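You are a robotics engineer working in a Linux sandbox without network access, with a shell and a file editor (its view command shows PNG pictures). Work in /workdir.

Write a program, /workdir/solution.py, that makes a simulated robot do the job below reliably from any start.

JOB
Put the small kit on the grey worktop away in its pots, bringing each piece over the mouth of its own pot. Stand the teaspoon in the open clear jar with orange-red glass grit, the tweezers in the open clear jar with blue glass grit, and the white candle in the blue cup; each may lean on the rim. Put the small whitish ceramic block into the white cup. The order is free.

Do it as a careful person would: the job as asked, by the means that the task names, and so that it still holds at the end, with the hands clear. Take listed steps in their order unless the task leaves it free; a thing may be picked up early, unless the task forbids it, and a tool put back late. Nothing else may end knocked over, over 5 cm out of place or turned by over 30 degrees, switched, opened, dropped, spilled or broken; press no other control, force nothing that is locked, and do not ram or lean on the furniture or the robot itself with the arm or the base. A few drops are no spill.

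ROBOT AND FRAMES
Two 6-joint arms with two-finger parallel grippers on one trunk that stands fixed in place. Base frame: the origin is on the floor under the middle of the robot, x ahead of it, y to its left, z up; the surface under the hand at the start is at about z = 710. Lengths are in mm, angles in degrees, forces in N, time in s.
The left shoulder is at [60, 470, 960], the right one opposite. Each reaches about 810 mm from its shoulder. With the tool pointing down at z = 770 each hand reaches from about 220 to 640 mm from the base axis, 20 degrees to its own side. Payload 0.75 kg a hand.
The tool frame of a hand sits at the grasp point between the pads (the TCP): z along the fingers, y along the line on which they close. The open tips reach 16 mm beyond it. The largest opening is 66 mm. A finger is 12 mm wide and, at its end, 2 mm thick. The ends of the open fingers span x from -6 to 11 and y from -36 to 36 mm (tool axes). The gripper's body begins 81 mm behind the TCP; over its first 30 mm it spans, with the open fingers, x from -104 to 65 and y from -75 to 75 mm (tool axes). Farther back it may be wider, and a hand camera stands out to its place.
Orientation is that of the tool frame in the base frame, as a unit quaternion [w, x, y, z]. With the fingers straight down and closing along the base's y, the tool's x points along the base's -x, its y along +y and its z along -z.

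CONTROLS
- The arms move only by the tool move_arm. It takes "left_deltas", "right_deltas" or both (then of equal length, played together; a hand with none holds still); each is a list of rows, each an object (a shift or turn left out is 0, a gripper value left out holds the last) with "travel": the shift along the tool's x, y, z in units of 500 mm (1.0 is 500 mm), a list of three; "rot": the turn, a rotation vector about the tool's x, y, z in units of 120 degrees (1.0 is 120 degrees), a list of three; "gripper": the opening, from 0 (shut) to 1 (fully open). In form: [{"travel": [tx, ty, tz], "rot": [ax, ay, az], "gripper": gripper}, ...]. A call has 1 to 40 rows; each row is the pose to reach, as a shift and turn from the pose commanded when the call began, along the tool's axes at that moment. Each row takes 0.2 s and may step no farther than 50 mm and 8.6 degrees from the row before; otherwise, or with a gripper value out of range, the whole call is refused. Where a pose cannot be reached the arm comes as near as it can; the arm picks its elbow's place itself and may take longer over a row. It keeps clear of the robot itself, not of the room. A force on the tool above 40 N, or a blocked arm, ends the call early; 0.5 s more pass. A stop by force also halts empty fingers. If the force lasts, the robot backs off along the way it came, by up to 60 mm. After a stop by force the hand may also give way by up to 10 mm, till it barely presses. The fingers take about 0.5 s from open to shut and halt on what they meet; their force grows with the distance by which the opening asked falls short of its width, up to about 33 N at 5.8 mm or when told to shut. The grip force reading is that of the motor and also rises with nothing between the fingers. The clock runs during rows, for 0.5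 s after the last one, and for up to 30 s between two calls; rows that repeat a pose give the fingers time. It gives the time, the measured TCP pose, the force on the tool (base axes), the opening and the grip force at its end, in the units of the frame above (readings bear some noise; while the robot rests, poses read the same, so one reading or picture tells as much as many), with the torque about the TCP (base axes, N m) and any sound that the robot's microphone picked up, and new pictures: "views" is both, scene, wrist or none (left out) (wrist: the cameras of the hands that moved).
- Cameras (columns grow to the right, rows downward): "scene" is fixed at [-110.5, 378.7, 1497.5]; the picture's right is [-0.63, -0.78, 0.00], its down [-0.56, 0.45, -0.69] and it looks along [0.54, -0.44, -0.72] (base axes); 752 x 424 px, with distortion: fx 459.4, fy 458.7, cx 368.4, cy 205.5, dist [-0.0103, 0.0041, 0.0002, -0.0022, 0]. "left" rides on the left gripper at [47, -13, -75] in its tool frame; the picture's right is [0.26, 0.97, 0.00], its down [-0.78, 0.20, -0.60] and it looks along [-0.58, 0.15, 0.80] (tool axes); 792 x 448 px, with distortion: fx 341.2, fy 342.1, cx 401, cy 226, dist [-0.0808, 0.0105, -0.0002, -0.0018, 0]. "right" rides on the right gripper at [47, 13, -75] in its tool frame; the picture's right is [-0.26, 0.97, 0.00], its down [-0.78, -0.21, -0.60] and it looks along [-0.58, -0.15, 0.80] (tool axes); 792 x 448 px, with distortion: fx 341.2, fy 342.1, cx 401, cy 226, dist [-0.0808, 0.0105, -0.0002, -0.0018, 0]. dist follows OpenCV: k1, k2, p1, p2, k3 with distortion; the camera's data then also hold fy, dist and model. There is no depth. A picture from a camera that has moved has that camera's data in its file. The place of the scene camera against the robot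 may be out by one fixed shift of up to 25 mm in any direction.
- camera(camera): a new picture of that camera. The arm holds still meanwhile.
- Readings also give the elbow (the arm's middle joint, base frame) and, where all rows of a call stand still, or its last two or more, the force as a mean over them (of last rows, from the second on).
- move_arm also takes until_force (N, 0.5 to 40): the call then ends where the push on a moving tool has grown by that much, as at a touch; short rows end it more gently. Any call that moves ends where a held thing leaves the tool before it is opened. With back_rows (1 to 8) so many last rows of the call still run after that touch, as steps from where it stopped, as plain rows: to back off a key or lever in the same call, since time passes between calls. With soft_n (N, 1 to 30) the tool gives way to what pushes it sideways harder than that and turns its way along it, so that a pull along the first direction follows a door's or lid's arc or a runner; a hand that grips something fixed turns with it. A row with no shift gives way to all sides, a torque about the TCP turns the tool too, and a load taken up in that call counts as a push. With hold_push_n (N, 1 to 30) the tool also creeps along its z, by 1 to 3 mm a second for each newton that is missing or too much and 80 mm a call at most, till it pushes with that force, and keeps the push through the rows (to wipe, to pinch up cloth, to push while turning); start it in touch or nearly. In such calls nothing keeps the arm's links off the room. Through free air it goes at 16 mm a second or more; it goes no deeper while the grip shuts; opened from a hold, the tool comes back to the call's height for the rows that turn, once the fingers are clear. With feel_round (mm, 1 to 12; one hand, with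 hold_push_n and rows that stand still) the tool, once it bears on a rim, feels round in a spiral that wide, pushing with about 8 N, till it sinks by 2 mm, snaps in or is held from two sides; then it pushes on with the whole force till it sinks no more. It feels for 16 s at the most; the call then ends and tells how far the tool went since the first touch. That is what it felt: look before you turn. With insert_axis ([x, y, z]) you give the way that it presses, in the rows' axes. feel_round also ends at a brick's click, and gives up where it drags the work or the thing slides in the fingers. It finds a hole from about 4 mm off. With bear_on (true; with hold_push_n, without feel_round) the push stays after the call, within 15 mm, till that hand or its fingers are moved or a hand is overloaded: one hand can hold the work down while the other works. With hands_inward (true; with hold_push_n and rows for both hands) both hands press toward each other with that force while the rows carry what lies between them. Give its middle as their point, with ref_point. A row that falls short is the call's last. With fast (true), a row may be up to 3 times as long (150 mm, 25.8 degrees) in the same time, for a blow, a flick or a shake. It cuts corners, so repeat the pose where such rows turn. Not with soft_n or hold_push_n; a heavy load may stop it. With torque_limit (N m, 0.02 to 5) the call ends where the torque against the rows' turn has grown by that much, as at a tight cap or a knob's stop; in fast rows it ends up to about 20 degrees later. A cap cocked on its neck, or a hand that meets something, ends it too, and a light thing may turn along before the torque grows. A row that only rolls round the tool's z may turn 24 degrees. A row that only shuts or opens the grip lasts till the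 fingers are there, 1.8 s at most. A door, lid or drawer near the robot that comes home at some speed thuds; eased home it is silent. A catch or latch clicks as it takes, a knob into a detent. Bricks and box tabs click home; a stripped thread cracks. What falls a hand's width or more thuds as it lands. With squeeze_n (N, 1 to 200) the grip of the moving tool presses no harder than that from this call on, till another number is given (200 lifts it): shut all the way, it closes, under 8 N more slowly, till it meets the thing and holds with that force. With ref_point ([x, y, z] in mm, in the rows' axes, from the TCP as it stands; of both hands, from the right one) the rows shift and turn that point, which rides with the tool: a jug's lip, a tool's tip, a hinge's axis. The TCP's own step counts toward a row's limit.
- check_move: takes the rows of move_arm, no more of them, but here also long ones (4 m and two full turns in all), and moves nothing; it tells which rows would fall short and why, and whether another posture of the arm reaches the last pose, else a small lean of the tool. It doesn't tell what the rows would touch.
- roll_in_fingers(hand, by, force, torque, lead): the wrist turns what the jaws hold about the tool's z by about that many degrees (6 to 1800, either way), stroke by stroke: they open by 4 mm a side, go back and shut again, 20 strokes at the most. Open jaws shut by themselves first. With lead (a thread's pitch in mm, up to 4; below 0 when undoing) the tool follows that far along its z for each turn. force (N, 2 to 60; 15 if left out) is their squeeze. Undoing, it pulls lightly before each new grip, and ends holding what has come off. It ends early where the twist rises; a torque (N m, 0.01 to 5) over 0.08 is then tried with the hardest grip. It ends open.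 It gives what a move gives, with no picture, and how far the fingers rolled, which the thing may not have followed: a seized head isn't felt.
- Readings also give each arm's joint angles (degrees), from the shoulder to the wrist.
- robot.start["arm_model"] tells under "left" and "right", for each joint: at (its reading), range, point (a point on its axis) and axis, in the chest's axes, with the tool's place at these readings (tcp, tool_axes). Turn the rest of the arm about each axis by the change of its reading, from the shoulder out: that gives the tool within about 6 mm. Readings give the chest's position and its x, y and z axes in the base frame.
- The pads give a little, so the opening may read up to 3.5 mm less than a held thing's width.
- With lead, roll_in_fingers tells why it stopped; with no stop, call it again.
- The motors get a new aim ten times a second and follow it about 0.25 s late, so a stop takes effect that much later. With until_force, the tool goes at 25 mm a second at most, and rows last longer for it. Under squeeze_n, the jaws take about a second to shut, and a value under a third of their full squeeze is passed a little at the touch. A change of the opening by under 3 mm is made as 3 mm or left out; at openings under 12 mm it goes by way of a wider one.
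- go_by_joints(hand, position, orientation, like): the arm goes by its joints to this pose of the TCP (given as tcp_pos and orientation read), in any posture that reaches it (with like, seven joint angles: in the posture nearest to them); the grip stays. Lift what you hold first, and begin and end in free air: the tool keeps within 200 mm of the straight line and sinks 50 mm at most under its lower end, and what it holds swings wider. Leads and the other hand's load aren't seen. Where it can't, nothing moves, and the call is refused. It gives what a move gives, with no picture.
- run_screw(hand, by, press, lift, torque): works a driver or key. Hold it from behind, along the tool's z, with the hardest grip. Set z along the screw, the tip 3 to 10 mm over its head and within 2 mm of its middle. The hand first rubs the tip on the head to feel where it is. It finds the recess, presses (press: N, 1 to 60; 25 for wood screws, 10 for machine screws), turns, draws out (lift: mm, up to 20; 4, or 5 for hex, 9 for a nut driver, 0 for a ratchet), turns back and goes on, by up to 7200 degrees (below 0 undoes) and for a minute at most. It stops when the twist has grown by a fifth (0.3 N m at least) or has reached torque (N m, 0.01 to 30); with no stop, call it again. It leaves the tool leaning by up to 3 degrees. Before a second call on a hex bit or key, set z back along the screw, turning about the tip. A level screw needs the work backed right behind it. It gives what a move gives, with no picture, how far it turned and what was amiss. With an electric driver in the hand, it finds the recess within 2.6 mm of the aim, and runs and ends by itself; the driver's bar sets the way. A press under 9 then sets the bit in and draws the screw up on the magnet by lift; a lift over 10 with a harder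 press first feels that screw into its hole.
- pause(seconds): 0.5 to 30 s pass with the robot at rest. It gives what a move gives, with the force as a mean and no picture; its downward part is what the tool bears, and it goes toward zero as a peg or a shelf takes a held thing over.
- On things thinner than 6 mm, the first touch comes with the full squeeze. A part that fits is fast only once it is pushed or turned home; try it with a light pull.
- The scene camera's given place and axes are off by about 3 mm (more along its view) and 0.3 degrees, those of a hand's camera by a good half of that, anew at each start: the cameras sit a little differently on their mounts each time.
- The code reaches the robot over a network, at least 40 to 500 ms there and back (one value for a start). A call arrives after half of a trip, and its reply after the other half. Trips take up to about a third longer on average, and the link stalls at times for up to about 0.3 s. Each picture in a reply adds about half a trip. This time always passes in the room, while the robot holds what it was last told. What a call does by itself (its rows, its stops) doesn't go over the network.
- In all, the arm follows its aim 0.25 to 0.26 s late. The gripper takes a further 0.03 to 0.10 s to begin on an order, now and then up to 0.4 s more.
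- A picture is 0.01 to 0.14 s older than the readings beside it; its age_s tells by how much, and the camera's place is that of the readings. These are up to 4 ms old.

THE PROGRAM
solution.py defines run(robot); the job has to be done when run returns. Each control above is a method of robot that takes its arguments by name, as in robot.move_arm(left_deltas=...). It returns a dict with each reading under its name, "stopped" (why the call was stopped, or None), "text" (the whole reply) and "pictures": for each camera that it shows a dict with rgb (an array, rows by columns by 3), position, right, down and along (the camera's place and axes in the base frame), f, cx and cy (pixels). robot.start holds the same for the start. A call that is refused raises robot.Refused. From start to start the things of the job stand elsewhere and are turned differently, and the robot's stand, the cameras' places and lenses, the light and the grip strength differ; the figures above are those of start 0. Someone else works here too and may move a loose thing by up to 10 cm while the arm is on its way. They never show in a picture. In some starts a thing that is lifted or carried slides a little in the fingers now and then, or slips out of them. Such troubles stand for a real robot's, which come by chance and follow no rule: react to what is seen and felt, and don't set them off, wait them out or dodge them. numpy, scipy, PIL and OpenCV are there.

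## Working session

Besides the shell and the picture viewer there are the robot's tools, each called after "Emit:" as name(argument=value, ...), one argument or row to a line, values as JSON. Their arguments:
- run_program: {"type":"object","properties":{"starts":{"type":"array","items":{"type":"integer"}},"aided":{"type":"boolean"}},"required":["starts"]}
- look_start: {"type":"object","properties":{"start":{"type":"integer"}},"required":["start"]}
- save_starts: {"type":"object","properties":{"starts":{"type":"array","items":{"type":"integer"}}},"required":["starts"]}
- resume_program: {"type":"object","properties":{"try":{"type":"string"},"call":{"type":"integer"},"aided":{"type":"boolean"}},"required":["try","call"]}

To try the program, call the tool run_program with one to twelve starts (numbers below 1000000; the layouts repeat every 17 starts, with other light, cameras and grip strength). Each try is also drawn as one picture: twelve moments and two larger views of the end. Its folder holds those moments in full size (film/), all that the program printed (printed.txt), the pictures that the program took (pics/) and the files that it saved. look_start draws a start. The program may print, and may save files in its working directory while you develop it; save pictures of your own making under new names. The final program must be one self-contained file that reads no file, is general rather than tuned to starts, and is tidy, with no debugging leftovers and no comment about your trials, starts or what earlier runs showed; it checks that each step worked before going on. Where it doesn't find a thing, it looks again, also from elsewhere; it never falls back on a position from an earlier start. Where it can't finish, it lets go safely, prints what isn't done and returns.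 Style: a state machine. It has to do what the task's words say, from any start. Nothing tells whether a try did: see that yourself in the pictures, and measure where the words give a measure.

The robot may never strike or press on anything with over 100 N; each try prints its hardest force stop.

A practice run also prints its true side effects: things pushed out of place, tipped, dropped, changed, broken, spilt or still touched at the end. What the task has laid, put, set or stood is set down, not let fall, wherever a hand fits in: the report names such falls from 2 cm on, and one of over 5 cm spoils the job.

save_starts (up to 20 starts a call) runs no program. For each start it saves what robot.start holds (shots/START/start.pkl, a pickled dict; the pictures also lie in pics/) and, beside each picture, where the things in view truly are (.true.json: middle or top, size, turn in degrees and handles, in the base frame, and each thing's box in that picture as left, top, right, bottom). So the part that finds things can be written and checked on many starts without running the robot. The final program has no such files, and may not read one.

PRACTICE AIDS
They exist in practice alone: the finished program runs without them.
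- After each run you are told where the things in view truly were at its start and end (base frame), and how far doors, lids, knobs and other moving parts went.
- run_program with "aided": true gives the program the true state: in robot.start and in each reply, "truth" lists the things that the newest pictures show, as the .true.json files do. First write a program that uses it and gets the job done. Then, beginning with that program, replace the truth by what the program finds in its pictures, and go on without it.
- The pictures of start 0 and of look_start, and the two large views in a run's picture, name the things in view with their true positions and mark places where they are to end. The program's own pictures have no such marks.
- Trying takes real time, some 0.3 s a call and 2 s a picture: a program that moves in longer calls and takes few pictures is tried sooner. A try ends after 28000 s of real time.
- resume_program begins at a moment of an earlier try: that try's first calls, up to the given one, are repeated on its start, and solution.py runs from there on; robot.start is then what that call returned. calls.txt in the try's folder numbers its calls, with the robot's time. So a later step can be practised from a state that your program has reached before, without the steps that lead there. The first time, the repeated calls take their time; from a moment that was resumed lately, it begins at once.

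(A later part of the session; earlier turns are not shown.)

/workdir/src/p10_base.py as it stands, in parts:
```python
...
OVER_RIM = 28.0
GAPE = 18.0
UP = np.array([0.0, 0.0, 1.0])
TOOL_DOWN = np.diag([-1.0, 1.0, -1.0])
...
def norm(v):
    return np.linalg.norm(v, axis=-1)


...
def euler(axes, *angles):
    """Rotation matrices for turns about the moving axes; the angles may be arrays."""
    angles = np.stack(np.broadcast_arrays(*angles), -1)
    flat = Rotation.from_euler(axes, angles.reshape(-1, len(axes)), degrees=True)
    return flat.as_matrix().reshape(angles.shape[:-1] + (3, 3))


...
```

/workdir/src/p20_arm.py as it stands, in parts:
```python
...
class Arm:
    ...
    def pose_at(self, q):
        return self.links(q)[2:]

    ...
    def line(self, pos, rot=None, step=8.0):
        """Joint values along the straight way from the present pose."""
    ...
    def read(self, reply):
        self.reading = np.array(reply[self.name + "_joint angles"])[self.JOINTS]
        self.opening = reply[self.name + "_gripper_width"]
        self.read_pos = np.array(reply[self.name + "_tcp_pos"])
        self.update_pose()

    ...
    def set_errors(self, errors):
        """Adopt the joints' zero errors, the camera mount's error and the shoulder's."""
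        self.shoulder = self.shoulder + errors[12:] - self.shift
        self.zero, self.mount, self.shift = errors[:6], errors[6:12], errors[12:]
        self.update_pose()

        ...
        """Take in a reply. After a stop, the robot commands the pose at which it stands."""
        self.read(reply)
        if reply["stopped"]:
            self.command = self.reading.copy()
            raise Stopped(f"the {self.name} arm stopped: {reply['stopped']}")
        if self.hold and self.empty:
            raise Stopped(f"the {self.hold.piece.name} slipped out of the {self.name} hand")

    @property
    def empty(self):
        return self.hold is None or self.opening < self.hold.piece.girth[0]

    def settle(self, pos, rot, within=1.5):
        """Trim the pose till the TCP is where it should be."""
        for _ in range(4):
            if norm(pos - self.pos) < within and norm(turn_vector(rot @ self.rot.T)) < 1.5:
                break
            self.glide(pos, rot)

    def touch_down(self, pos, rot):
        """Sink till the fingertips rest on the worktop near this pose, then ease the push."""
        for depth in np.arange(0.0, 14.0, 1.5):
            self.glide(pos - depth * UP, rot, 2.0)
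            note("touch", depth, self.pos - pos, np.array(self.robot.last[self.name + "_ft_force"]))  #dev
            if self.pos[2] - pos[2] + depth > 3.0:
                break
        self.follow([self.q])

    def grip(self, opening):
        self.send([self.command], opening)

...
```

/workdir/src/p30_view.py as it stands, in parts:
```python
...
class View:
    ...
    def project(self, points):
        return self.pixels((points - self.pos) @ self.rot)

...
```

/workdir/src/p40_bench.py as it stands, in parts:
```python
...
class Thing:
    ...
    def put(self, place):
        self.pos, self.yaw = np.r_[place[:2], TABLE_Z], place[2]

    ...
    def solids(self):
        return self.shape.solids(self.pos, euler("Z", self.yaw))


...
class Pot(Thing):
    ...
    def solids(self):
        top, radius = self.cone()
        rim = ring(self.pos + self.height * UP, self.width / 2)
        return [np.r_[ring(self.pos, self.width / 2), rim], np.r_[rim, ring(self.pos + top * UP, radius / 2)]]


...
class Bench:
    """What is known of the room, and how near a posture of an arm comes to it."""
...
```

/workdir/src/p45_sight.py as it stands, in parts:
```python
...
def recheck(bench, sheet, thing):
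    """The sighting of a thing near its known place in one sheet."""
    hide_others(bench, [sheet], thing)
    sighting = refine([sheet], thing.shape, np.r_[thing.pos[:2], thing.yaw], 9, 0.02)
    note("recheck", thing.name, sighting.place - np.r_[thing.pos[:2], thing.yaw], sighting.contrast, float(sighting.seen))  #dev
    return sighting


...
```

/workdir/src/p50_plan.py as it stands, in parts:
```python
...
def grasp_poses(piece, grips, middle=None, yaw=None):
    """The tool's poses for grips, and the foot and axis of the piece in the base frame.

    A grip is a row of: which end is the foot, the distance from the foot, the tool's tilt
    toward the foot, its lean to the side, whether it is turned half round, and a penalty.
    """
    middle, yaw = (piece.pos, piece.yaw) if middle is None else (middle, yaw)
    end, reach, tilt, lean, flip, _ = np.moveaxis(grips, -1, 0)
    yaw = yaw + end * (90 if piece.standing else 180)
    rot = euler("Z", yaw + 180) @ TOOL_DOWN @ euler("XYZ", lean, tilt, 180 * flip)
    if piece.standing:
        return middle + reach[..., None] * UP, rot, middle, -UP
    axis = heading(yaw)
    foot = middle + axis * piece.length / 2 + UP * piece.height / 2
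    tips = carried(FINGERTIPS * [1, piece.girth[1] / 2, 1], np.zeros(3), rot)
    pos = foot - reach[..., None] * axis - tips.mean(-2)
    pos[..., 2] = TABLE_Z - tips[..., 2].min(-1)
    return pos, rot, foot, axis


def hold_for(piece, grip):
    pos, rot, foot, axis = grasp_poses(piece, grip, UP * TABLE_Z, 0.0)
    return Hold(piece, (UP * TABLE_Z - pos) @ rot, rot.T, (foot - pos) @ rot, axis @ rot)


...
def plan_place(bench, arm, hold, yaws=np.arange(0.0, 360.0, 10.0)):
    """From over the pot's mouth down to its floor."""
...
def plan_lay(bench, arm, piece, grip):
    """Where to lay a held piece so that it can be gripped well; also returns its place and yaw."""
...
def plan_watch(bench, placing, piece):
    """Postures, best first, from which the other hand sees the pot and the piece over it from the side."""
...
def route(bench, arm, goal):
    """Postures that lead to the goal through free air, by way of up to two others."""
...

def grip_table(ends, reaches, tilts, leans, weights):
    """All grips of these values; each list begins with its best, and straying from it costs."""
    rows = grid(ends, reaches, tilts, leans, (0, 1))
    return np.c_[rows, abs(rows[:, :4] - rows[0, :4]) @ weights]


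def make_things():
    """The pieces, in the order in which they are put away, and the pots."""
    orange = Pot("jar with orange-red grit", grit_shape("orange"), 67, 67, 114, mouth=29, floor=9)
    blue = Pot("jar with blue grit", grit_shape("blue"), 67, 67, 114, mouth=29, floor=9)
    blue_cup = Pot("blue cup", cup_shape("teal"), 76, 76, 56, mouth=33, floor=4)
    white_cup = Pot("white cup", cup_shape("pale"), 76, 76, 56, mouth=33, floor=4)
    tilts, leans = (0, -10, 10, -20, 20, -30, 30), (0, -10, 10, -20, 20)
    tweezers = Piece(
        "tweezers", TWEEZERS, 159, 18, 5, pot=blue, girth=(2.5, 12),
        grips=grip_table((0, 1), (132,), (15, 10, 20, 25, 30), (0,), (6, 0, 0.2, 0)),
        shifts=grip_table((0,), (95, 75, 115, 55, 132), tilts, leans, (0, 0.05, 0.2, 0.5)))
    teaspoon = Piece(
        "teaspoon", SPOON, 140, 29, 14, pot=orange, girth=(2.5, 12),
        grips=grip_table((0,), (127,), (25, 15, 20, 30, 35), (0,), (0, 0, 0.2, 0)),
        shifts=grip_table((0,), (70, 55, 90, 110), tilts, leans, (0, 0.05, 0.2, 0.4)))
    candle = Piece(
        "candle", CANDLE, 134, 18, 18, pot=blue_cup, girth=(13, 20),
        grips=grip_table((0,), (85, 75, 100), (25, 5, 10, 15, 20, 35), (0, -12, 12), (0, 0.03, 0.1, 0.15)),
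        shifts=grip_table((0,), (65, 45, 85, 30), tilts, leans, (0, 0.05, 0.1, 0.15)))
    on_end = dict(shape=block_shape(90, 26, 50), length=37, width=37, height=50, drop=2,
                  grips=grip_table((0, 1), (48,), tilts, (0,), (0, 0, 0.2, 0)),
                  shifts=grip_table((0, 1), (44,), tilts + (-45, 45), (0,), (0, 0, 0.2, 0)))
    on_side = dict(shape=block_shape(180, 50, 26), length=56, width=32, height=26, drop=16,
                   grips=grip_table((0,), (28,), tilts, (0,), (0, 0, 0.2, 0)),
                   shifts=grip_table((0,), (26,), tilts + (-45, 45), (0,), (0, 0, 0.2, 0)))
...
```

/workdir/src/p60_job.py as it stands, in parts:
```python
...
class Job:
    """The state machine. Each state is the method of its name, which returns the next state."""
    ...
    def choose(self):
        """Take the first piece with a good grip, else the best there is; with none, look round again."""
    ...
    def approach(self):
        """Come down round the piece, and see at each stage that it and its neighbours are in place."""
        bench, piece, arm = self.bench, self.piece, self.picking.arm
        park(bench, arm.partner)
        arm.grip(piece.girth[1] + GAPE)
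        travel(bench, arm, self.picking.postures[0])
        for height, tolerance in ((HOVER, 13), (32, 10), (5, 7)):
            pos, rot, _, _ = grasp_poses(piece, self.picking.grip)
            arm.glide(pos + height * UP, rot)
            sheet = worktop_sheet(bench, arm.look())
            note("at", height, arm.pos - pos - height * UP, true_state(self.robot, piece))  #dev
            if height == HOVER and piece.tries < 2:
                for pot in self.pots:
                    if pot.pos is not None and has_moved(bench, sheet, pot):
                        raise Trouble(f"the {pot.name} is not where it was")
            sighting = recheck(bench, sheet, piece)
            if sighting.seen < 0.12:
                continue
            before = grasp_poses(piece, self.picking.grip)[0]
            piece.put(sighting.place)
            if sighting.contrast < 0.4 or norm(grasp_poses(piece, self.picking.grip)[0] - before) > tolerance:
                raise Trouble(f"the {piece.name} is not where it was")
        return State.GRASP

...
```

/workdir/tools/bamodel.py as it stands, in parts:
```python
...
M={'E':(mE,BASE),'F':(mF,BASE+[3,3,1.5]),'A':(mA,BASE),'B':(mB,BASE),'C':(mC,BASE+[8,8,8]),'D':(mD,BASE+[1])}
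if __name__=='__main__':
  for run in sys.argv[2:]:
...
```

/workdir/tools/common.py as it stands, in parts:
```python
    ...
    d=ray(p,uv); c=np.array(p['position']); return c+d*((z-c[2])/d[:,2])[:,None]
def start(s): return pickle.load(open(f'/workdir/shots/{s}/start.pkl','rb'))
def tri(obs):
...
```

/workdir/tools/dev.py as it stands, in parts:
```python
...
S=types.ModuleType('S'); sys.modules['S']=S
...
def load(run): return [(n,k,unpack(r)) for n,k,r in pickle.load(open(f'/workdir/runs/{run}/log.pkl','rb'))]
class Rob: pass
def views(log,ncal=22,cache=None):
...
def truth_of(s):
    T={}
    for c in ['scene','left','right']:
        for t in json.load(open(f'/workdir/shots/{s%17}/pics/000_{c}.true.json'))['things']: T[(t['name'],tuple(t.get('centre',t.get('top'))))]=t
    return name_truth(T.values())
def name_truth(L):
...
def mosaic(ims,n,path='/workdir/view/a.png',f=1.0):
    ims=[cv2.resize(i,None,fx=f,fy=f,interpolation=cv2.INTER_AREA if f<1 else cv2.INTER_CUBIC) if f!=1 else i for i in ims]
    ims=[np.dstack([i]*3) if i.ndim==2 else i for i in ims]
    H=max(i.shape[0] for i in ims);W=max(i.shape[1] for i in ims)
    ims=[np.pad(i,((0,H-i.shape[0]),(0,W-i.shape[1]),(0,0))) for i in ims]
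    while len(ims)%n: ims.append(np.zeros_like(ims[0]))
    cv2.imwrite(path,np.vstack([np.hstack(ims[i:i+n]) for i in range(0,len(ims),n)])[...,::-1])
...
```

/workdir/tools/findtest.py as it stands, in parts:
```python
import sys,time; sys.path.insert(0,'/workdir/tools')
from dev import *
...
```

```bash
cd /workdir && cat runs/009_start0/notes.txt | grep -v "find" | head -150; echo; cat runs/009_start1/notes.txt | head -50
```

```text
[0] STATE SURVEY 
[98] STATE CHOOSE 
[98] plan tweezers left [  0. 132.  15.   0.   1.   0.] 22.16 False
[98] STATE APPROACH tweezers
[103] at 90.00 [-1.4  0.6 -1.7] TRUE [394.0, 130.0, 711.0] yaw -108.0 tilt 0 z [710.0, 712.0]
[103] recheck jar with orange-red grit [0. 0. 0.] 0.00 0.00
[103] recheck jar with blue grit [ 0.5 -0.3  0. ] 0.95 1.00
[103] recheck blue cup [0. 0. 0.] 0.00 0.00
[103] recheck white cup [0. 0. 0.] 0.00 0.00
[103] recheck tweezers [ 0.9 -0.6 -0.5] 0.82 0.96
[105] at 32 [-0.1 -1.4 -0.1] TRUE [394.0, 130.0, 711.0] yaw -108.0 tilt 0 z [710.0, 712.0]
[105] recheck tweezers [0.3 1.  0.2] 0.83 1.00
[107] at 5 [ 1.9 -1.1 -1.3] TRUE [394.0, 130.0, 711.0] yaw -108.0 tilt 0 z [710.0, 712.0]
[107] recheck tweezers [ 0.2 -0.3  0. ] 0.79 1.00
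[107] STATE GRASP tweezers
[108] touch 0.00 [ 0.3  0.3 -0.6] [ 6.2 -4.2  7. ]
[109] touch 1.50 [ 0.3  0.3 -0.6] [1.5 2.  8.4]
[110] touch 3.00 [ 1.4 -0.5 -0.7] [-17.   11.1   9.8]
[111] touch 4.50 [ 2.4 -0.8 -0.7] [ 9.1 -2.2 13.9]
[113] shut 13.80 [ 1.2 -1.  -0.5] [-0.1  2.1  6.4]
[113] TROUBLE the fingers shut to 14 mm on the tweezers
[113] STATE RECOVER tweezers
[116] STATE SEARCH tweezers
[148] STATE CHOOSE tweezers
[148] plan tweezers left [  0. 132.  15.   0.   1.   0.] 22.16 False
[148] STATE APPROACH tweezers
[153] at 90.00 [-1.2 -0.2 -1. ] TRUE [395.0, 130.0, 711.0] yaw -109.0 tilt 0 z [710.0, 712.0]
[153] recheck jar with orange-red grit [0. 0. 0.] 0.00 0.00
[153] recheck jar with blue grit [ 0.9 -0.7  0. ] 0.96 1.00
[153] recheck blue cup [0. 0. 0.] 0.00 0.00
[153] recheck white cup [0. 0. 0.] 0.00 0.00
[153] recheck tweezers [ 0.5 -1.5 -0.3] 0.82 0.94
[155] at 32 [ 1.7 -1.6  1. ] TRUE [434.0, 160.0, 711.0] yaw -119.0 tilt 0 z [710.0, 712.0]
[155] recheck tweezers [-14.1   4.6  -0.7] 0.00 0.34
[155] TROUBLE the tweezers is not where it was
[155] STATE RECOVER tweezers
[158] STATE SEARCH tweezers
[190] STATE CHOOSE tweezers
[190] plan tweezers left [  0. 132.  15.   0.   0.   0.] 17.27 False
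[190] STATE APPROACH tweezers
[195] at 90.00 [ 0.1 -0.3  0.6] TRUE [434.0, 160.0, 711.0] yaw -119.0 tilt 0 z [710.0, 712.0]
[195] recheck tweezers [ 0.7 -0.7  0.5] 0.88 0.68
[197] at 32 [-1.   0.1 -1.2] TRUE [434.0, 160.0, 711.0] yaw -119.0 tilt 0 z [710.0, 712.0]
[197] recheck tweezers [ 0.2 -0.3  0.2] 0.91 0.59
[199] at 5 [ 1.2 -0.1 -0.4] TRUE [434.0, 160.0, 711.0] yaw -119.0 tilt 0 z [710.0, 712.0]
[199] recheck tweezers [-0.5  0.3 -0.8] 0.89 0.56
[199] STATE GRASP tweezers
[200] touch 0.00 [-0.8  1.9 -1.4] [-5.9  2.6  7.5]
[201] touch 1.50 [ 0.7  0.9 -1.6] [-15.    9.1   5.7]
[202] touch 3.00 [ 1.3  0.4 -1.3] [ 6.8 -1.4  9.8]
[203] touch 4.50 [ 1.3  0.4 -1.3] [ 2.7  1.  10.5]
[205] shut 13.00 [ 0.7  0.5 -1.5] [ 8.7 -2.7  8.7]
[205] TROUBLE the fingers shut to 13 mm on the tweezers
[205] STATE RECOVER tweezers
[208] STATE SEARCH tweezers
[240] STATE CHOOSE tweezers
[240] plan tweezers left [  0. 132.  15.   0.   0.   0.] 17.90 False
[240] STATE APPROACH tweezers
[245] at 90.00 [ 0.5  0.8 -0.2] TRUE [433.0, 160.0, 711.0] yaw -119.0 tilt 0 z [710.0, 712.0]
[245] recheck tweezers [ 0.8 -0.9  0.6] 0.88 0.65
[247] at 32 [-1.4  0.1 -1.1] TRUE [433.0, 160.0, 711.0] yaw -119.0 tilt 0 z [710.0, 712.0]
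[247] recheck tweezers [-0.2  0.  -0.2] 0.91 0.59
[249] at 5 [ 0.2 -0.1  0.4] TRUE [433.0, 160.0, 711.0] yaw -119.0 tilt 0 z [710.0, 712.0]
[249] recheck tweezers [-0.5  0.2 -0.7] 0.89 0.56
[249] STATE GRASP tweezers
[250] touch 0.00 [ 0.  -0.4  0.2] [-13.9   6.9   6.2]
[251] touch 1.50 [ 1.6 -0.2 -1.3] [-16.8   5.6   7.1]
[252] touch 3.00 [ 1.8 -0.2 -1.4] [12.  -4.7  8. ]
[253] touch 4.50 [ 1.5  0.2 -1.5] [ 1.9 -0.5  8.8]
[254] touch 6.00 [ 2.1 -0.3 -1.4] [-16.8   9.7  12.6]
[256] shut 13.00 [ 3.6 -2.2 -1.2] [-5.6  3.1  4.5]
[256] TROUBLE the fingers shut to 13 mm on the tweezers
[256] STATE RECOVER tweezers
[259] STATE SEARCH tweezers
[291] STATE CHOOSE tweezers
[291] plan tweezers left [  1. 132.  15.   0.   0.   6.] 16.16 False
[291] STATE APPROACH tweezers
[296] at 90.00 [ 2.5 -1.1  0.7] TRUE [435.0, 158.0, 711.0] yaw -120.0 tilt 0 z [710.0, 712.0]
[296] recheck tweezers [ 3.7 -4.1 -3.9] 0.81 0.53
[298] at 32 [-0.2  0.5 -0.9] TRUE [435.0, 158.0, 711.0] yaw -120.0 tilt 0 z [710.0, 712.0]
[298] recheck tweezers [-2.4  2.3  2.9] 0.55 0.43
[300] at 5 [ 0.4 -1.3  0.3] TRUE [435.0, 158.0, 711.0] yaw -120.0 tilt 0 z [710.0, 712.0]
[300] recheck tweezers [-6.2 -6.1 -6.1] 0.32 0.43
[300] TROUBLE the tweezers is not where it was
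[300] STATE RECOVER tweezers
[303] STATE SEARCH tweezers
[335] STATE CHOOSE tweezers
[335] plan tweezers left [  1. 132.  15.   0.   0.   6.] 16.16 False
[335] STATE APPROACH tweezers
[340] at 90.00 [ 0.9 -1.2 -0.1] TRUE [435.0, 158.0, 711.0] yaw -120.0 tilt 0 z [710.0, 712.0]
[340] recheck tweezers [ 2.1 -6.3 -3.6] 0.81 0.54
[342] at 32 [-0.6  1.2 -0.8] TRUE [435.0, 158.0, 711.0] yaw -120.0 tilt 0 z [710.0, 712.0]
[342] recheck tweezers [1.  2.7 0.5] 0.53 0.43
[344] at 5 [ 2.1 -0.2 -0.9] TRUE [435.0, 158.0, 711.0] yaw -120.0 tilt 0 z [710.0, 712.0]
[344] recheck tweezers [-6.6 -8.1  1.3] 0.44 0.46
[344] TROUBLE the tweezers is not where it was
[344] STATE RECOVER tweezers
[347] STATE SEARCH tweezers
[379] STATE CHOOSE tweezers
[379] plan tweezers left [  1. 132.  15.   0.   1.   6.] 16.16 False
[379] STATE APPROACH tweezers
[384] at 90.00 [-0.7  0.1 -0.9] TRUE [435.0, 158.0, 711.0] yaw -120.0 tilt 0 z [710.0, 712.0]
[384] recheck tweezers [ 0.3 -0.9  0. ] 0.88 1.00
[386] at 32 [ 0.2 -0.9 -0.1] TRUE [435.0, 158.0, 711.0] yaw -120.0 tilt 0 z [710.0, 712.0]
[386] recheck tweezers [2.1 1.9 0.9] 0.77 1.00
[388] at 5 [ 0.1 -0.2 -0.2] TRUE [435.0, 158.0, 711.0] yaw -120.0 tilt 0 z [710.0, 712.0]
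[388] recheck tweezers [-0.2 -0.5 -0.4] 0.74 1.00
[388] STATE GRASP tweezers
[389] touch 0.00 [-0.1 -0.5 -0. ] [-11.7  13.2   6.3]
[390] touch 1.50 [ 0.5 -0.9 -0.7] [  6.5 -11.6   8.6]
[391] touch 3.00 [ 0.5 -0.9 -0.8] [  7.2 -10.8  10.5]
[392] touch 4.50 [ 0.5 -0.9 -0.6] [-16.8  18.6  11.5]
[394] shut 4.50 [ 1.7 -1.4 -0.6] [-10.3  12.1   6.1]
[395] STATE WATCH tweezers
[396] Traceback (most recent call last):
  File "solution.py", line 1606, in run
    _run(_Spy(robot))
    ~~~~^^^^^^^^^^^^^
  File "solution.py", line 1568, in run
    Job(robot).run()
    ~~~~~~~~~~~~~~^^
  File "solution.py", line 1268, in run
    state = getattr(self, state.name.lower())()
  File "solution.py", line 1433, in watch
    for q in plan_watch(bench, self.placing, self.piece)[:12]:
             ~~~~~~~~~~^^^^^^^^^^^^^^^^^^^^^^^^^^^^^^^^^
  File "solution.py", line 1122, in plan_watch
    gaze = euler("ZYZX", turn, 90 + slope, spin, -nod)
  File "solution.py", line 48, in euler
    flat = Rotation.from_euler(axes, angles.reshape(-1, len(axes)), degrees=True)
  File "scipy/spatial/transform/_rotation.pyx", line 1413, in scipy.spatial.transform._rotation.Rotation.from_euler
ValueError: Expected axis specification to be a non-empty string of upto 3 characters, got ZYZX


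[0] STATE SURVEY 
[98] find jar with orange-red grit 0 [480.7 -43.9   0. ] [5.  9.1 6.4]
[98] find jar with blue grit 0 [463.5  92.1   0. ] [6.  9.5 6.7]
[98] find blue cup 0 [512.7 208.4   0. ] [3.  9.4 4.1]
[98] find white cup 0 [ 494.  -209.9    0. ] [4.8 8.8 7.4]
[98] find candle 0 [353.  279.6 360.5] [5.8 9.3 6.1]
[98] find block 0 [ 516.9 -339.8   85.4] [3.9 9.7 5.4 2.9 5.5 5.7]
[98] find teaspoon 0 [ 355.4 -229.9  260.3] [6.  8.3 6.7]
[98] find tweezers 0 [478.2 353.3  81.5] [7.7 8.8 7.2]
[98] STATE CHOOSE 
[98] plan tweezers left [  1. 132.  15.   0.   0.   6.] 16.16 False
[98] STATE APPROACH tweezers
[102] at 90.00 [-0.3  1.8  0.4] TRUE [477.0, 353.0, 711.0] yaw 81.0 tilt 0 z [710.0, 712.0]
[102] recheck jar with orange-red grit [0. 0. 0.] 0.00 0.00
[102] recheck jar with blue grit [0. 0. 0.] 0.00 0.00
[102] recheck blue cup [0. 0. 0.] 0.00 0.00
[102] recheck white cup [0. 0. 0.] 0.00 0.00
[102] recheck tweezers [4.8 8.5 3. ] 0.74 0.54
[104] at 32 [ 0.1  0.1 -0.9] TRUE [477.0, 353.0, 711.0] yaw 81.0 tilt 0 z [710.0, 712.0]
[104] recheck tweezers [-3.3 -0.  -2.7] 0.74 0.43
[106] at 5 [ 1.7 -0.7  0.6] TRUE [477.0, 353.0, 711.0] yaw 81.0 tilt 0 z [710.0, 712.0]
[106] recheck tweezers [-0.1  0.2 -0.4] 0.74 0.39
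[106] STATE GRASP tweezers
[107] touch 0.00 [0.8 0.7 0.5] [-9.1  0.   6.9]
[108] touch 1.50 [ 0.3  0.8 -0.2] [-11.    2.6   9. ]
[109] touch 3.00 [ 1.5  0.4 -0.1] [-18.2   2.4  10.5]
[110] touch 4.50 [ 1.4  0.5 -0.2] [-13.8   2.4  13.7]
[112] shut 3.40 [ 2.2  0.2 -0. ] [-13.3   1.5   9.4]
[113] STATE WATCH tweezers
[114] Traceback (most recent call last):
  File "solution.py", line 1606, in run
    _run(_Spy(robot))
    ~~~~^^^^^^^^^^^^^
  File "solution.py", line 1568, in run
    Job(robot).run()
    ~~~~~~~~~~~~~~^^
  File "solution.py", line 1268, in run
    state = getattr(self, state.name.lower())()
  File "solution.py", line 1433, in watch
    for q in plan_watch(bench, self.placing, self.piece)[:12]:
             ~~~~~~~~~~^^^^^^^^^^^^^^^^^^^^^^^^^^^^^^^^^
  File "solution.py", line 1122, in plan_watch
    gaze = euler("ZYZX", turn, 90 + slope, spin, -nod)
  File "solution.py", line 48, in euler
    flat = Rotation.from_euler(axes, angles.reshape(-1, len(axes)), degrees=True)
  File "scipy/spatial/transform/_rotation.pyx", line 1413, in scipy.spatial.transform._rotation.Rotation.from_euler
ValueError: Expected axis specification to be a non-empty string of upto 3 characters, got ZYZX
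```

```bash
cd /workdir && cat >> tools/dev.py <<'E'
def replay(run):
    """log, arms and all views of a full run, with that run's own calibration"""
    log=load(run); X=pickle.load(open(f'/workdir/runs/{run}/extra.pkl','rb')); arms,g=views(log)
    for a,e in zip(arms,X['cal'][0]): a.set_errors(e)
    V={v.i:v for v in g if v.i>0}
    pieces,pots=S.make_things(); b=S.Bench(arms,pots+pieces[::-1]); b.shelf_x,b.edge_x=X['cal'][1:]
    return log,arms,V,b,{t.name:t for t in b.things}
def draw(v,solids,im=None,col=(0,255,0)):
    im=v.rgb.copy() if im is None else im
    for s in solids: cv2.polylines(im,[cv2.convexHull((v.project(s)*16).round().astype(np.int32))],True,col,1,cv2.LINE_AA,4)
    return im
E
cat > /tmp/t.py <<'E'
import sys; sys.path.insert(0,'/workdir/tools')
from dev import *
log,arms,V,b,T=replay('009_start0'); ims=[]
for i in (107,199,296,300,384,388):
    v=V[i]; t=name_truth(v.truth)['tweezers']; T['tweezers'].put(np.r_[t['c'][:2],t['yaw']]); ims.append(draw(v,T['tweezers'].solids()) if i in(296,384) else v.rgb)
mosaic(ims,2)
E
python3 /tmp/t.py
```

```text
(no output)
```

View /workdir/view/a.png

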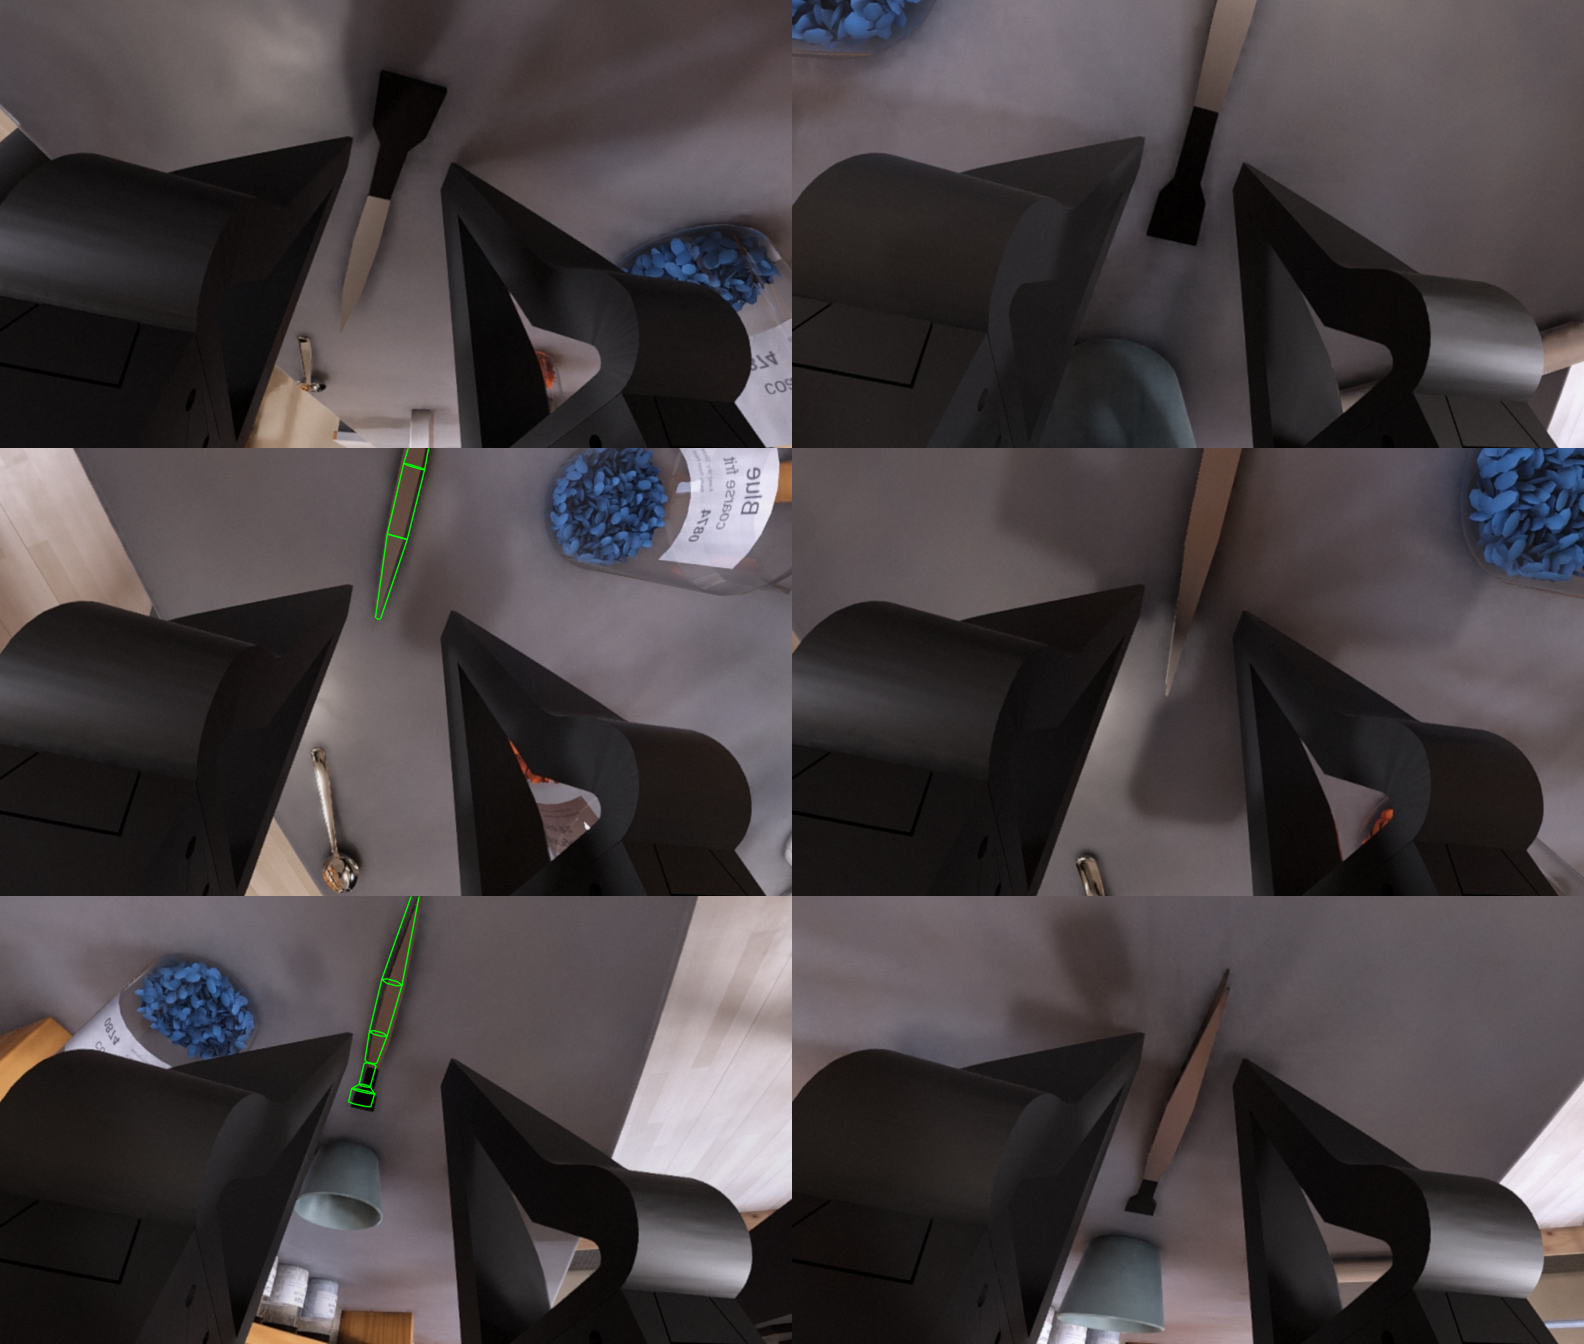

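```bash
cd /workdir && python3 - <<'E'
def sub(p,a,b):
    s=open(p).read(); assert a in s,(p,a); open(p,'w').write(s.replace(a,b))
sub('src/p50_plan.py','gaze = euler("ZYZX", turn, 90 + slope, spin, -nod)','gaze = euler("ZYZ", turn, 90 + slope, spin) @ euler("X", -nod)')
sub('src/p50_plan.py','''def grip_table(ends, reaches, tilts, leans, weights):''','''def grip_table(ends, reaches, tilts, leans, weights, penalty=0.0):''')
sub('src/p50_plan.py','abs(rows[:, :4] - rows[0, :4]) @ weights]','abs(rows[:, :4] - rows[0, :4]) @ weights + penalty]')
sub('src/p50_plan.py','''girth=(2.5, 12),
        grips=grip_table((0, 1), (132,), (15, 10, 20, 25, 30), (0,), (6, 0, 0.2, 0)),
        shifts=grip_table((0,), (95, 75, 115, 55, 132),''','''girth=(2, 18),
        grips=np.r_[grip_table((0,), (124, 150), (15, 10, 20, 25, 30), (0,), (0, 0.15, 0.2, 0)),
                    grip_table((1,), (128,), (15, 10, 20, 25, 30), (0,), (0, 0, 0.2, 0), 5)],
        shifts=grip_table((0,), (95, 75, 122, 55, 150),''')
sub('src/p40_bench.py','''    @property
    def span(self):''','''    @property
    def gape(self):
        """The opening with which the fingers come and go."""
        return max(self.girth[0] + 21, 30)

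    @property
    def span(self):''')
for p in ('src/p50_plan.py','src/p60_job.py'):
    s=open(p).read().replace('piece.girth[1] + GAPE','piece.gape'); open(p,'w').write(s)
sub('src/p10_base.py','GAPE = 18.0\n','')
sub('src/p50_plan.py','girth=(13, 20)','girth=(14, 20)')
sub('src/p40_bench.py','return max(self.girth[0] + 21, 30)','return max(self.girth[0] + 24, 31)')
sub('src/p50_plan.py','[1, piece.girth[1] / 2, 1]','[1, (piece.girth[0] + piece.girth[1]) / 4, 1]')
sub('src/p45_sight.py','thing.yaw], 9, 0.02)','thing.yaw], 9, 0.12)')
sub('src/p60_job.py','''            before = grasp_poses(piece, self.picking.grip)[0]
            piece.put(sighting.place)
            if sighting.contrast < 0.4 or norm(grasp_poses(piece, self.picking.grip)[0] - before) > tolerance:
''','''            if sighting.contrast > 0.55:
                piece.put(sighting.place)
            if sighting.contrast < 0.25 or norm(grasp_poses(piece, self.picking.grip)[0] - pos) > tolerance:
''')
sub('src/p20_arm.py','np.arange(0.0, 14.0, 1.5)','np.arange(1.0, 14.0, 1.7)')
E
cat > tools/plantest.py <<'E'
import sys; sys.path.insert(0,'/workdir/tools')
from dev import *
import time
def setup(s):
    rob=Rob(); rob.start=pickle.load(open(f'/workdir/shots/{s}/start.pkl','rb')); J=S.Job(rob); b=J.bench
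    for a in J.arms: a.q=a.home; a.pos,a.rot=a.pose_at(a.q)
    T=truth_of(s)
    for t in b.things:
        if t.name in T: t.put(np.r_[T[t.name]['c'][:2],T[t.name]['yaw']+(90 if t.name=='candle' else 0)])
        else: t.pos=np.array({12:[530,200,710.],13:[498,106,710.]}[s])
    b.shelf_x=T['candle']['c'][0]+297; b.edge_x=b.shelf_x-375
    return J
def go(b,a,q):
    r=S.route(b,a,q); a.q=q; a.pos,a.rot=a.pose_at(q); return len(r)
if __name__=='__main__':
  for s in map(int,sys.argv[1:]):
    J=setup(s); b=J.bench; out=[]; t0=time.time()
    for _ in range(9):
        if J.choose().name!='APPROACH': break
        p,pl=J.piece,J.picking; a=pl.arm; o=p.name[:4]+f" {a.name[0]}{pl.grip[:5].astype(int)} {pl.merit:.0f}"
        try:
            go(b,a.partner,a.partner.home); a.opening=p.gape; R=[go(b,a,pl.postures[0])]; a.hold=S.hold_for(p,pl.grip); p.pos=None; a.opening=10
            if J.shifting:
                la,m,y=S.plan_lay(b,a,p,pl.grip); R+=[go(b,a,la.postures[0])]; p.put(np.r_[m[:2],y]); p.shifted+=1; a.hold=None; o+=f" SHIFT->{m[:2].astype(int)} {y:.0f}"
            else:
                pc=S.plan_place(b,a,a.hold); W=S.plan_watch(b,pc,p); o+=f" w{len(W)}"
                R+=[go(b,a.partner,W[0]),go(b,a,pc.postures[0])]; a.hold=None; p.pot.content=p; a.opening=p.gape; R+=[go(b,a,a.home),go(b,a.partner,a.partner.home)]
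            o+=' '+''.join(map(str,R))
        except (S.Trouble,IndexError) as t: o+=f' !!{t}'; out.append(o); break
        out.append(' '.join(o.split()))
    print(s,' | '.join(out),'LEFT' if any(p.pot.content is None for p in J.pieces) else '',round(time.time()-t0,1))
E
export OMP_NUM_THREADS=1; (python3 tools/plantest.py 0 1 2 3 4 5 6 7 8 > /tmp/a.txt 2>&1 & python3 tools/plantest.py 9 10 11 12 13 14 15 16 >/tmp/b.txt 2>&1; wait); cat /tmp/a.txt /tmp/b.txt
```

```text
0 twee l[ 0 150 10 0 0] 18 w522 11221 | teas l[ 0 127 25 0 1] 21 w522 11211 | bloc r[ 0 48 10 0 0] 22 w364 11111 | cand l[ 0 85 25 12 1] 19 w197 11221  8.3
1 twee l[ 1 128 20 0 0] 16 w401 11211 | teas r[ 0 127 25 0 1] 21 w380 11211 | bloc r[ 1 48 0 0 1] 25 w306 11111 | cand l[ 0 85 25 12 1] 21 w227 11211  5.7
2 teas r[ 0 127 15 0 1] 16 w613 11111 | bloc r[ 0 48 0 0 0] 25 w153 11111 | cand l[ 0 85 25 12 1] 21 w307 11211 | twee r[ 0 150 20 -20 0] 3 SHIFT->[395 35] 90 21 | twee r[  0 150  25   0   0] 13 w577 !!no room for the right arm LEFT 4.2
3 twee l[ 0 150 15 0 1] 19 w97 11211 | teas l[ 0 127 20 0 1] 18 w419 11211 | bloc r[ 1 48 0 0 1] 23 w110 11111 | cand l[ 0 75 35 -12 1] 19 w104 11221  5.8
4 twee l[ 0 150 10 0 0] 16 w423 11211 | teas l[ 0 110 0 -10 0] 15 SHIFT->[310 105] 90 21 | teas r[ 0 127 25 0 1] 21 w313 11211 | bloc r[ 1 48 0 0 0] 25 w6 11111 | cand l[ 0 65 0 0 1] 25 SHIFT->[310 315] 270 11 | cand l[ 0 85 25 0 0] 22 w228 11221  9.0
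5 twee l[ 0 95 0 0 1] 24 SHIFT->[310 35] 270 11 | twee l[ 0 150 15 0 1] 20 w437 11111 | teas r[ 0 127 25 0 1] 21 w549 11211 | bloc r[ 1 48 0 0 1] 25 w292 11111 | cand l[ 0 65 0 0 1] 25 SHIFT->[310 280] 270 11 | cand l[ 0 85 25 0 1] 22 w601 12221  7.0
6 twee l[ 0 124 15 0 0] 15 w408 11211 | teas r[ 0 55 0 0 0] 23 SHIFT->[345 -70] 90 12 | teas r[ 0 127 25 0 1] 21 w530 11211 | bloc r[ 0 48 10 0 0] 20 w310 11111 | cand l[ 0 65 0 0 1] 25 SHIFT->[310 315] 90 11 | cand l[ 0 100 25 0 0] 23 w56 21221  8.2
7 twee l[ 0 150 15 0 1] 18 w445 11211 | teas r[ 0 90 0 0 1] 21 SHIFT->[ 330 -385] 150 11 | teas r[ 0 127 25 0 1] 21 w444 11211 | bloc r[ 0 48 0 0 1] 25 w48 11111 | cand l[ 0 30 0 0 1] 23 SHIFT->[295 280] 90 11 | cand l[ 0 85 25 0 1] 23 w4 12222  9.0
8 twee l[ 0 124 20 0 0] 16 w348 11211 | teas l[ 0 55 0 0 1] 20 SHIFT->[310 0] 90 21 | teas r[ 0 127 25 0 1] 21 w351 11211 | bloc r[ 0 48 10 0 0] 21 w186 11111 | cand l[ 0 65 0 0 1] 25 SHIFT->[310 315] 90 11 | cand l[ 0 85 25 0 1] 23 w197 11221  8.5
9 twee l[ 0 95 0 0 1] 19 SHIFT->[380 245] 0 11 | twee l[ 0 150 15 0 1] 20 w465 11221 | teas l[ 0 127 25 0 0] 19 w410 21211 | bloc r[ 0 48 0 0 0] 25 w372 11111 | cand l[ 0 65 0 0 1] 25 SHIFT->[310 315] 90 11 | cand l[ 0 85 25 0 1] 23 w12 11221  9.3
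10 twee l[ 0 150 15 0 0] 19 w496 11211 | teas l[ 0 55 0 0 1] 21 SHIFT->[310 175] 270 12 | teas l[ 0 127 25 0 0] 19 w382 11211 | bloc r[ 0 48 0 0 0] 25 w235 11111 | cand l[ 0 65 0 0 1] 25 SHIFT->[310 315] 90 11 | cand l[ 0 100 25 0 0] 23 w61 11211  7.4
11 twee l[ 0 150 15 0 1] 15 w468 11211 | teas r[ 0 127 25 0 1] 21 w416 11211 | bloc r[ 0 48 10 0 0] 21 w305 11111 | cand l[ 0 85 25 12 1] 19 w308 11221  6.3
12 twee l[ 0 150 15 0 0] 20 w770 11211 | teas r[ 0 127 25 0 1] 21 w349 11211 | bloc r[ 0 48 -10 0 1] 21 w27 11111 | cand l[ 0 85 25 12 1] 21 w242 11211  5.0
13 twee l[ 1 128 20 0 1] 16 w418 11211 | teas r[ 0 127 25 0 1] 21 w626 11211 | bloc r[ 0 48 10 0 0] 21 w547 11111 | cand l[ 0 85 25 12 1] 19 w122 11221  5.6
14 teas r[ 0 70 0 0 1] 22 SHIFT->[345 -70] 90 11 | teas r[ 0 127 25 0 1] 21 w322 11211 | bloc r[ 0 48 0 0 0] 25 w91 11111 | cand l[ 0 65 0 0 1] 25 SHIFT->[310 315] 270 11 | cand l[ 0 85 25 0 0] 22 w222 11221 LEFT 5.0
15 teas l[ 0 127 15 0 1] 15 w757 11221 | bloc r[ 0 48 0 0 1] 23 w120 11111 | cand l[ 0 85 -10 -20 1] 13 SHIFT->[380 385] 180 11 | twee l[ 0 55 0 0 0] 20 SHIFT->[380 490] 180 11 | twee l[ 0 124 15 0 0] 15 w196 11211 | cand l[ 0 85 25 0 0] 23 w335 11211  6.5
16 twee l[ 0 95 0 0 1] 22 SHIFT->[380 525] 180 11 | twee l[ 0 124 15 0 0] 15 w264 21211 | teas l[ 0 70 0 10 1] 19 SHIFT->[310 140] 90 22 | teas r[ 0 127 25 0 0] 21 w533 11211 | bloc r[ 1 48 -10 0 1] 17 w202 12111 | cand l[ 0 65 0 0 1] 25 SHIFT->[310 385] 270 11 | cand l[ 0 100 25 0 0] 23 w160 11211  8.0
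```

```bash
cd /workdir && cat > tools/layout.py <<'E'
import sys; sys.path.insert(0,'/workdir/tools')
from plantest import *
ims=[]
for s in map(int,sys.argv[1:]):
    J=setup(s); b=J.bench; im=np.full((520,1000,3),255,np.uint8)
    P=lambda p:np.c_[500-p[:,1],680-p[:,0]].round().astype(np.int32)
    for x in(b.shelf_x,b.edge_x,178): cv2.line(im,(0,int(680-x)),(1000,int(680-x)),(0,0,0))
    for t in b.things:
        for so in t.solids(): cv2.polylines(im,[cv2.convexHull(P(so))],True,(200,0,0) if 'jar' in t.name else (0,0,200))
        cv2.putText(im,t.name.replace('jar with ','')[:9],tuple(map(int,P(t.pos[None])[0])),0,.4,(0,100,0))
    cv2.putText(im,str(s),(10,20),0,.7,(0,0,0)); ims.append(im); print(s,[(t.name[-9:],t.pos[:2],t.yaw) for t in b.things])
mosaic(ims,1)
E
python3 tools/layout.py 2 14 15
```

```text
2 [('-red grit', array([524., -43.]), np.float64(26.0)), ('blue grit', array([498.,  83.]), np.float64(166.0)), ('blue cup', array([489., 192.]), np.float64(88.0)), ('white cup', array([ 533., -292.]), np.float64(11.0)), ('candle', array([353., 280.]), np.float64(0.0)), ('block', array([ 344., -278.]), np.float64(170.0)), ('teaspoon', array([ 356., -175.]), np.float64(-152.0)), ('tweezers', array([435., 112.]), np.float64(86.0))]
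14 [('-red grit', array([490., -80.]), np.float64(-149.0)), ('blue grit', array([426., 109.]), np.float64(36.0)), ('blue cup', array([483., 269.]), np.float64(-177.0)), ('white cup', array([ 458., -235.]), np.float64(-153.0)), ('candle', array([303., 330.]), np.float64(0.0)), ('block', array([ 343., -298.]), np.float64(-123.0)), ('teaspoon', array([ 363., -119.]), np.float64(104.0)), ('tweezers', array([520., 191.]), np.float64(-5.0))]
15 [('-red grit', array([472., -85.]), np.float64(-148.0)), ('blue grit', array([362., 194.]), np.float64(32.0)), ('blue cup', array([488., 204.]), np.float64(-162.0)), ('white cup', array([ 438., -223.]), np.float64(11.0)), ('candle', array([303., 330.]), np.float64(0.0)), ('block', array([ 277., -322.]), np.float64(6.0)), ('teaspoon', array([367.,  13.]), np.float64(-116.0)), ('tweezers', array([290., 285.]), np.float64(-173.0))]
```

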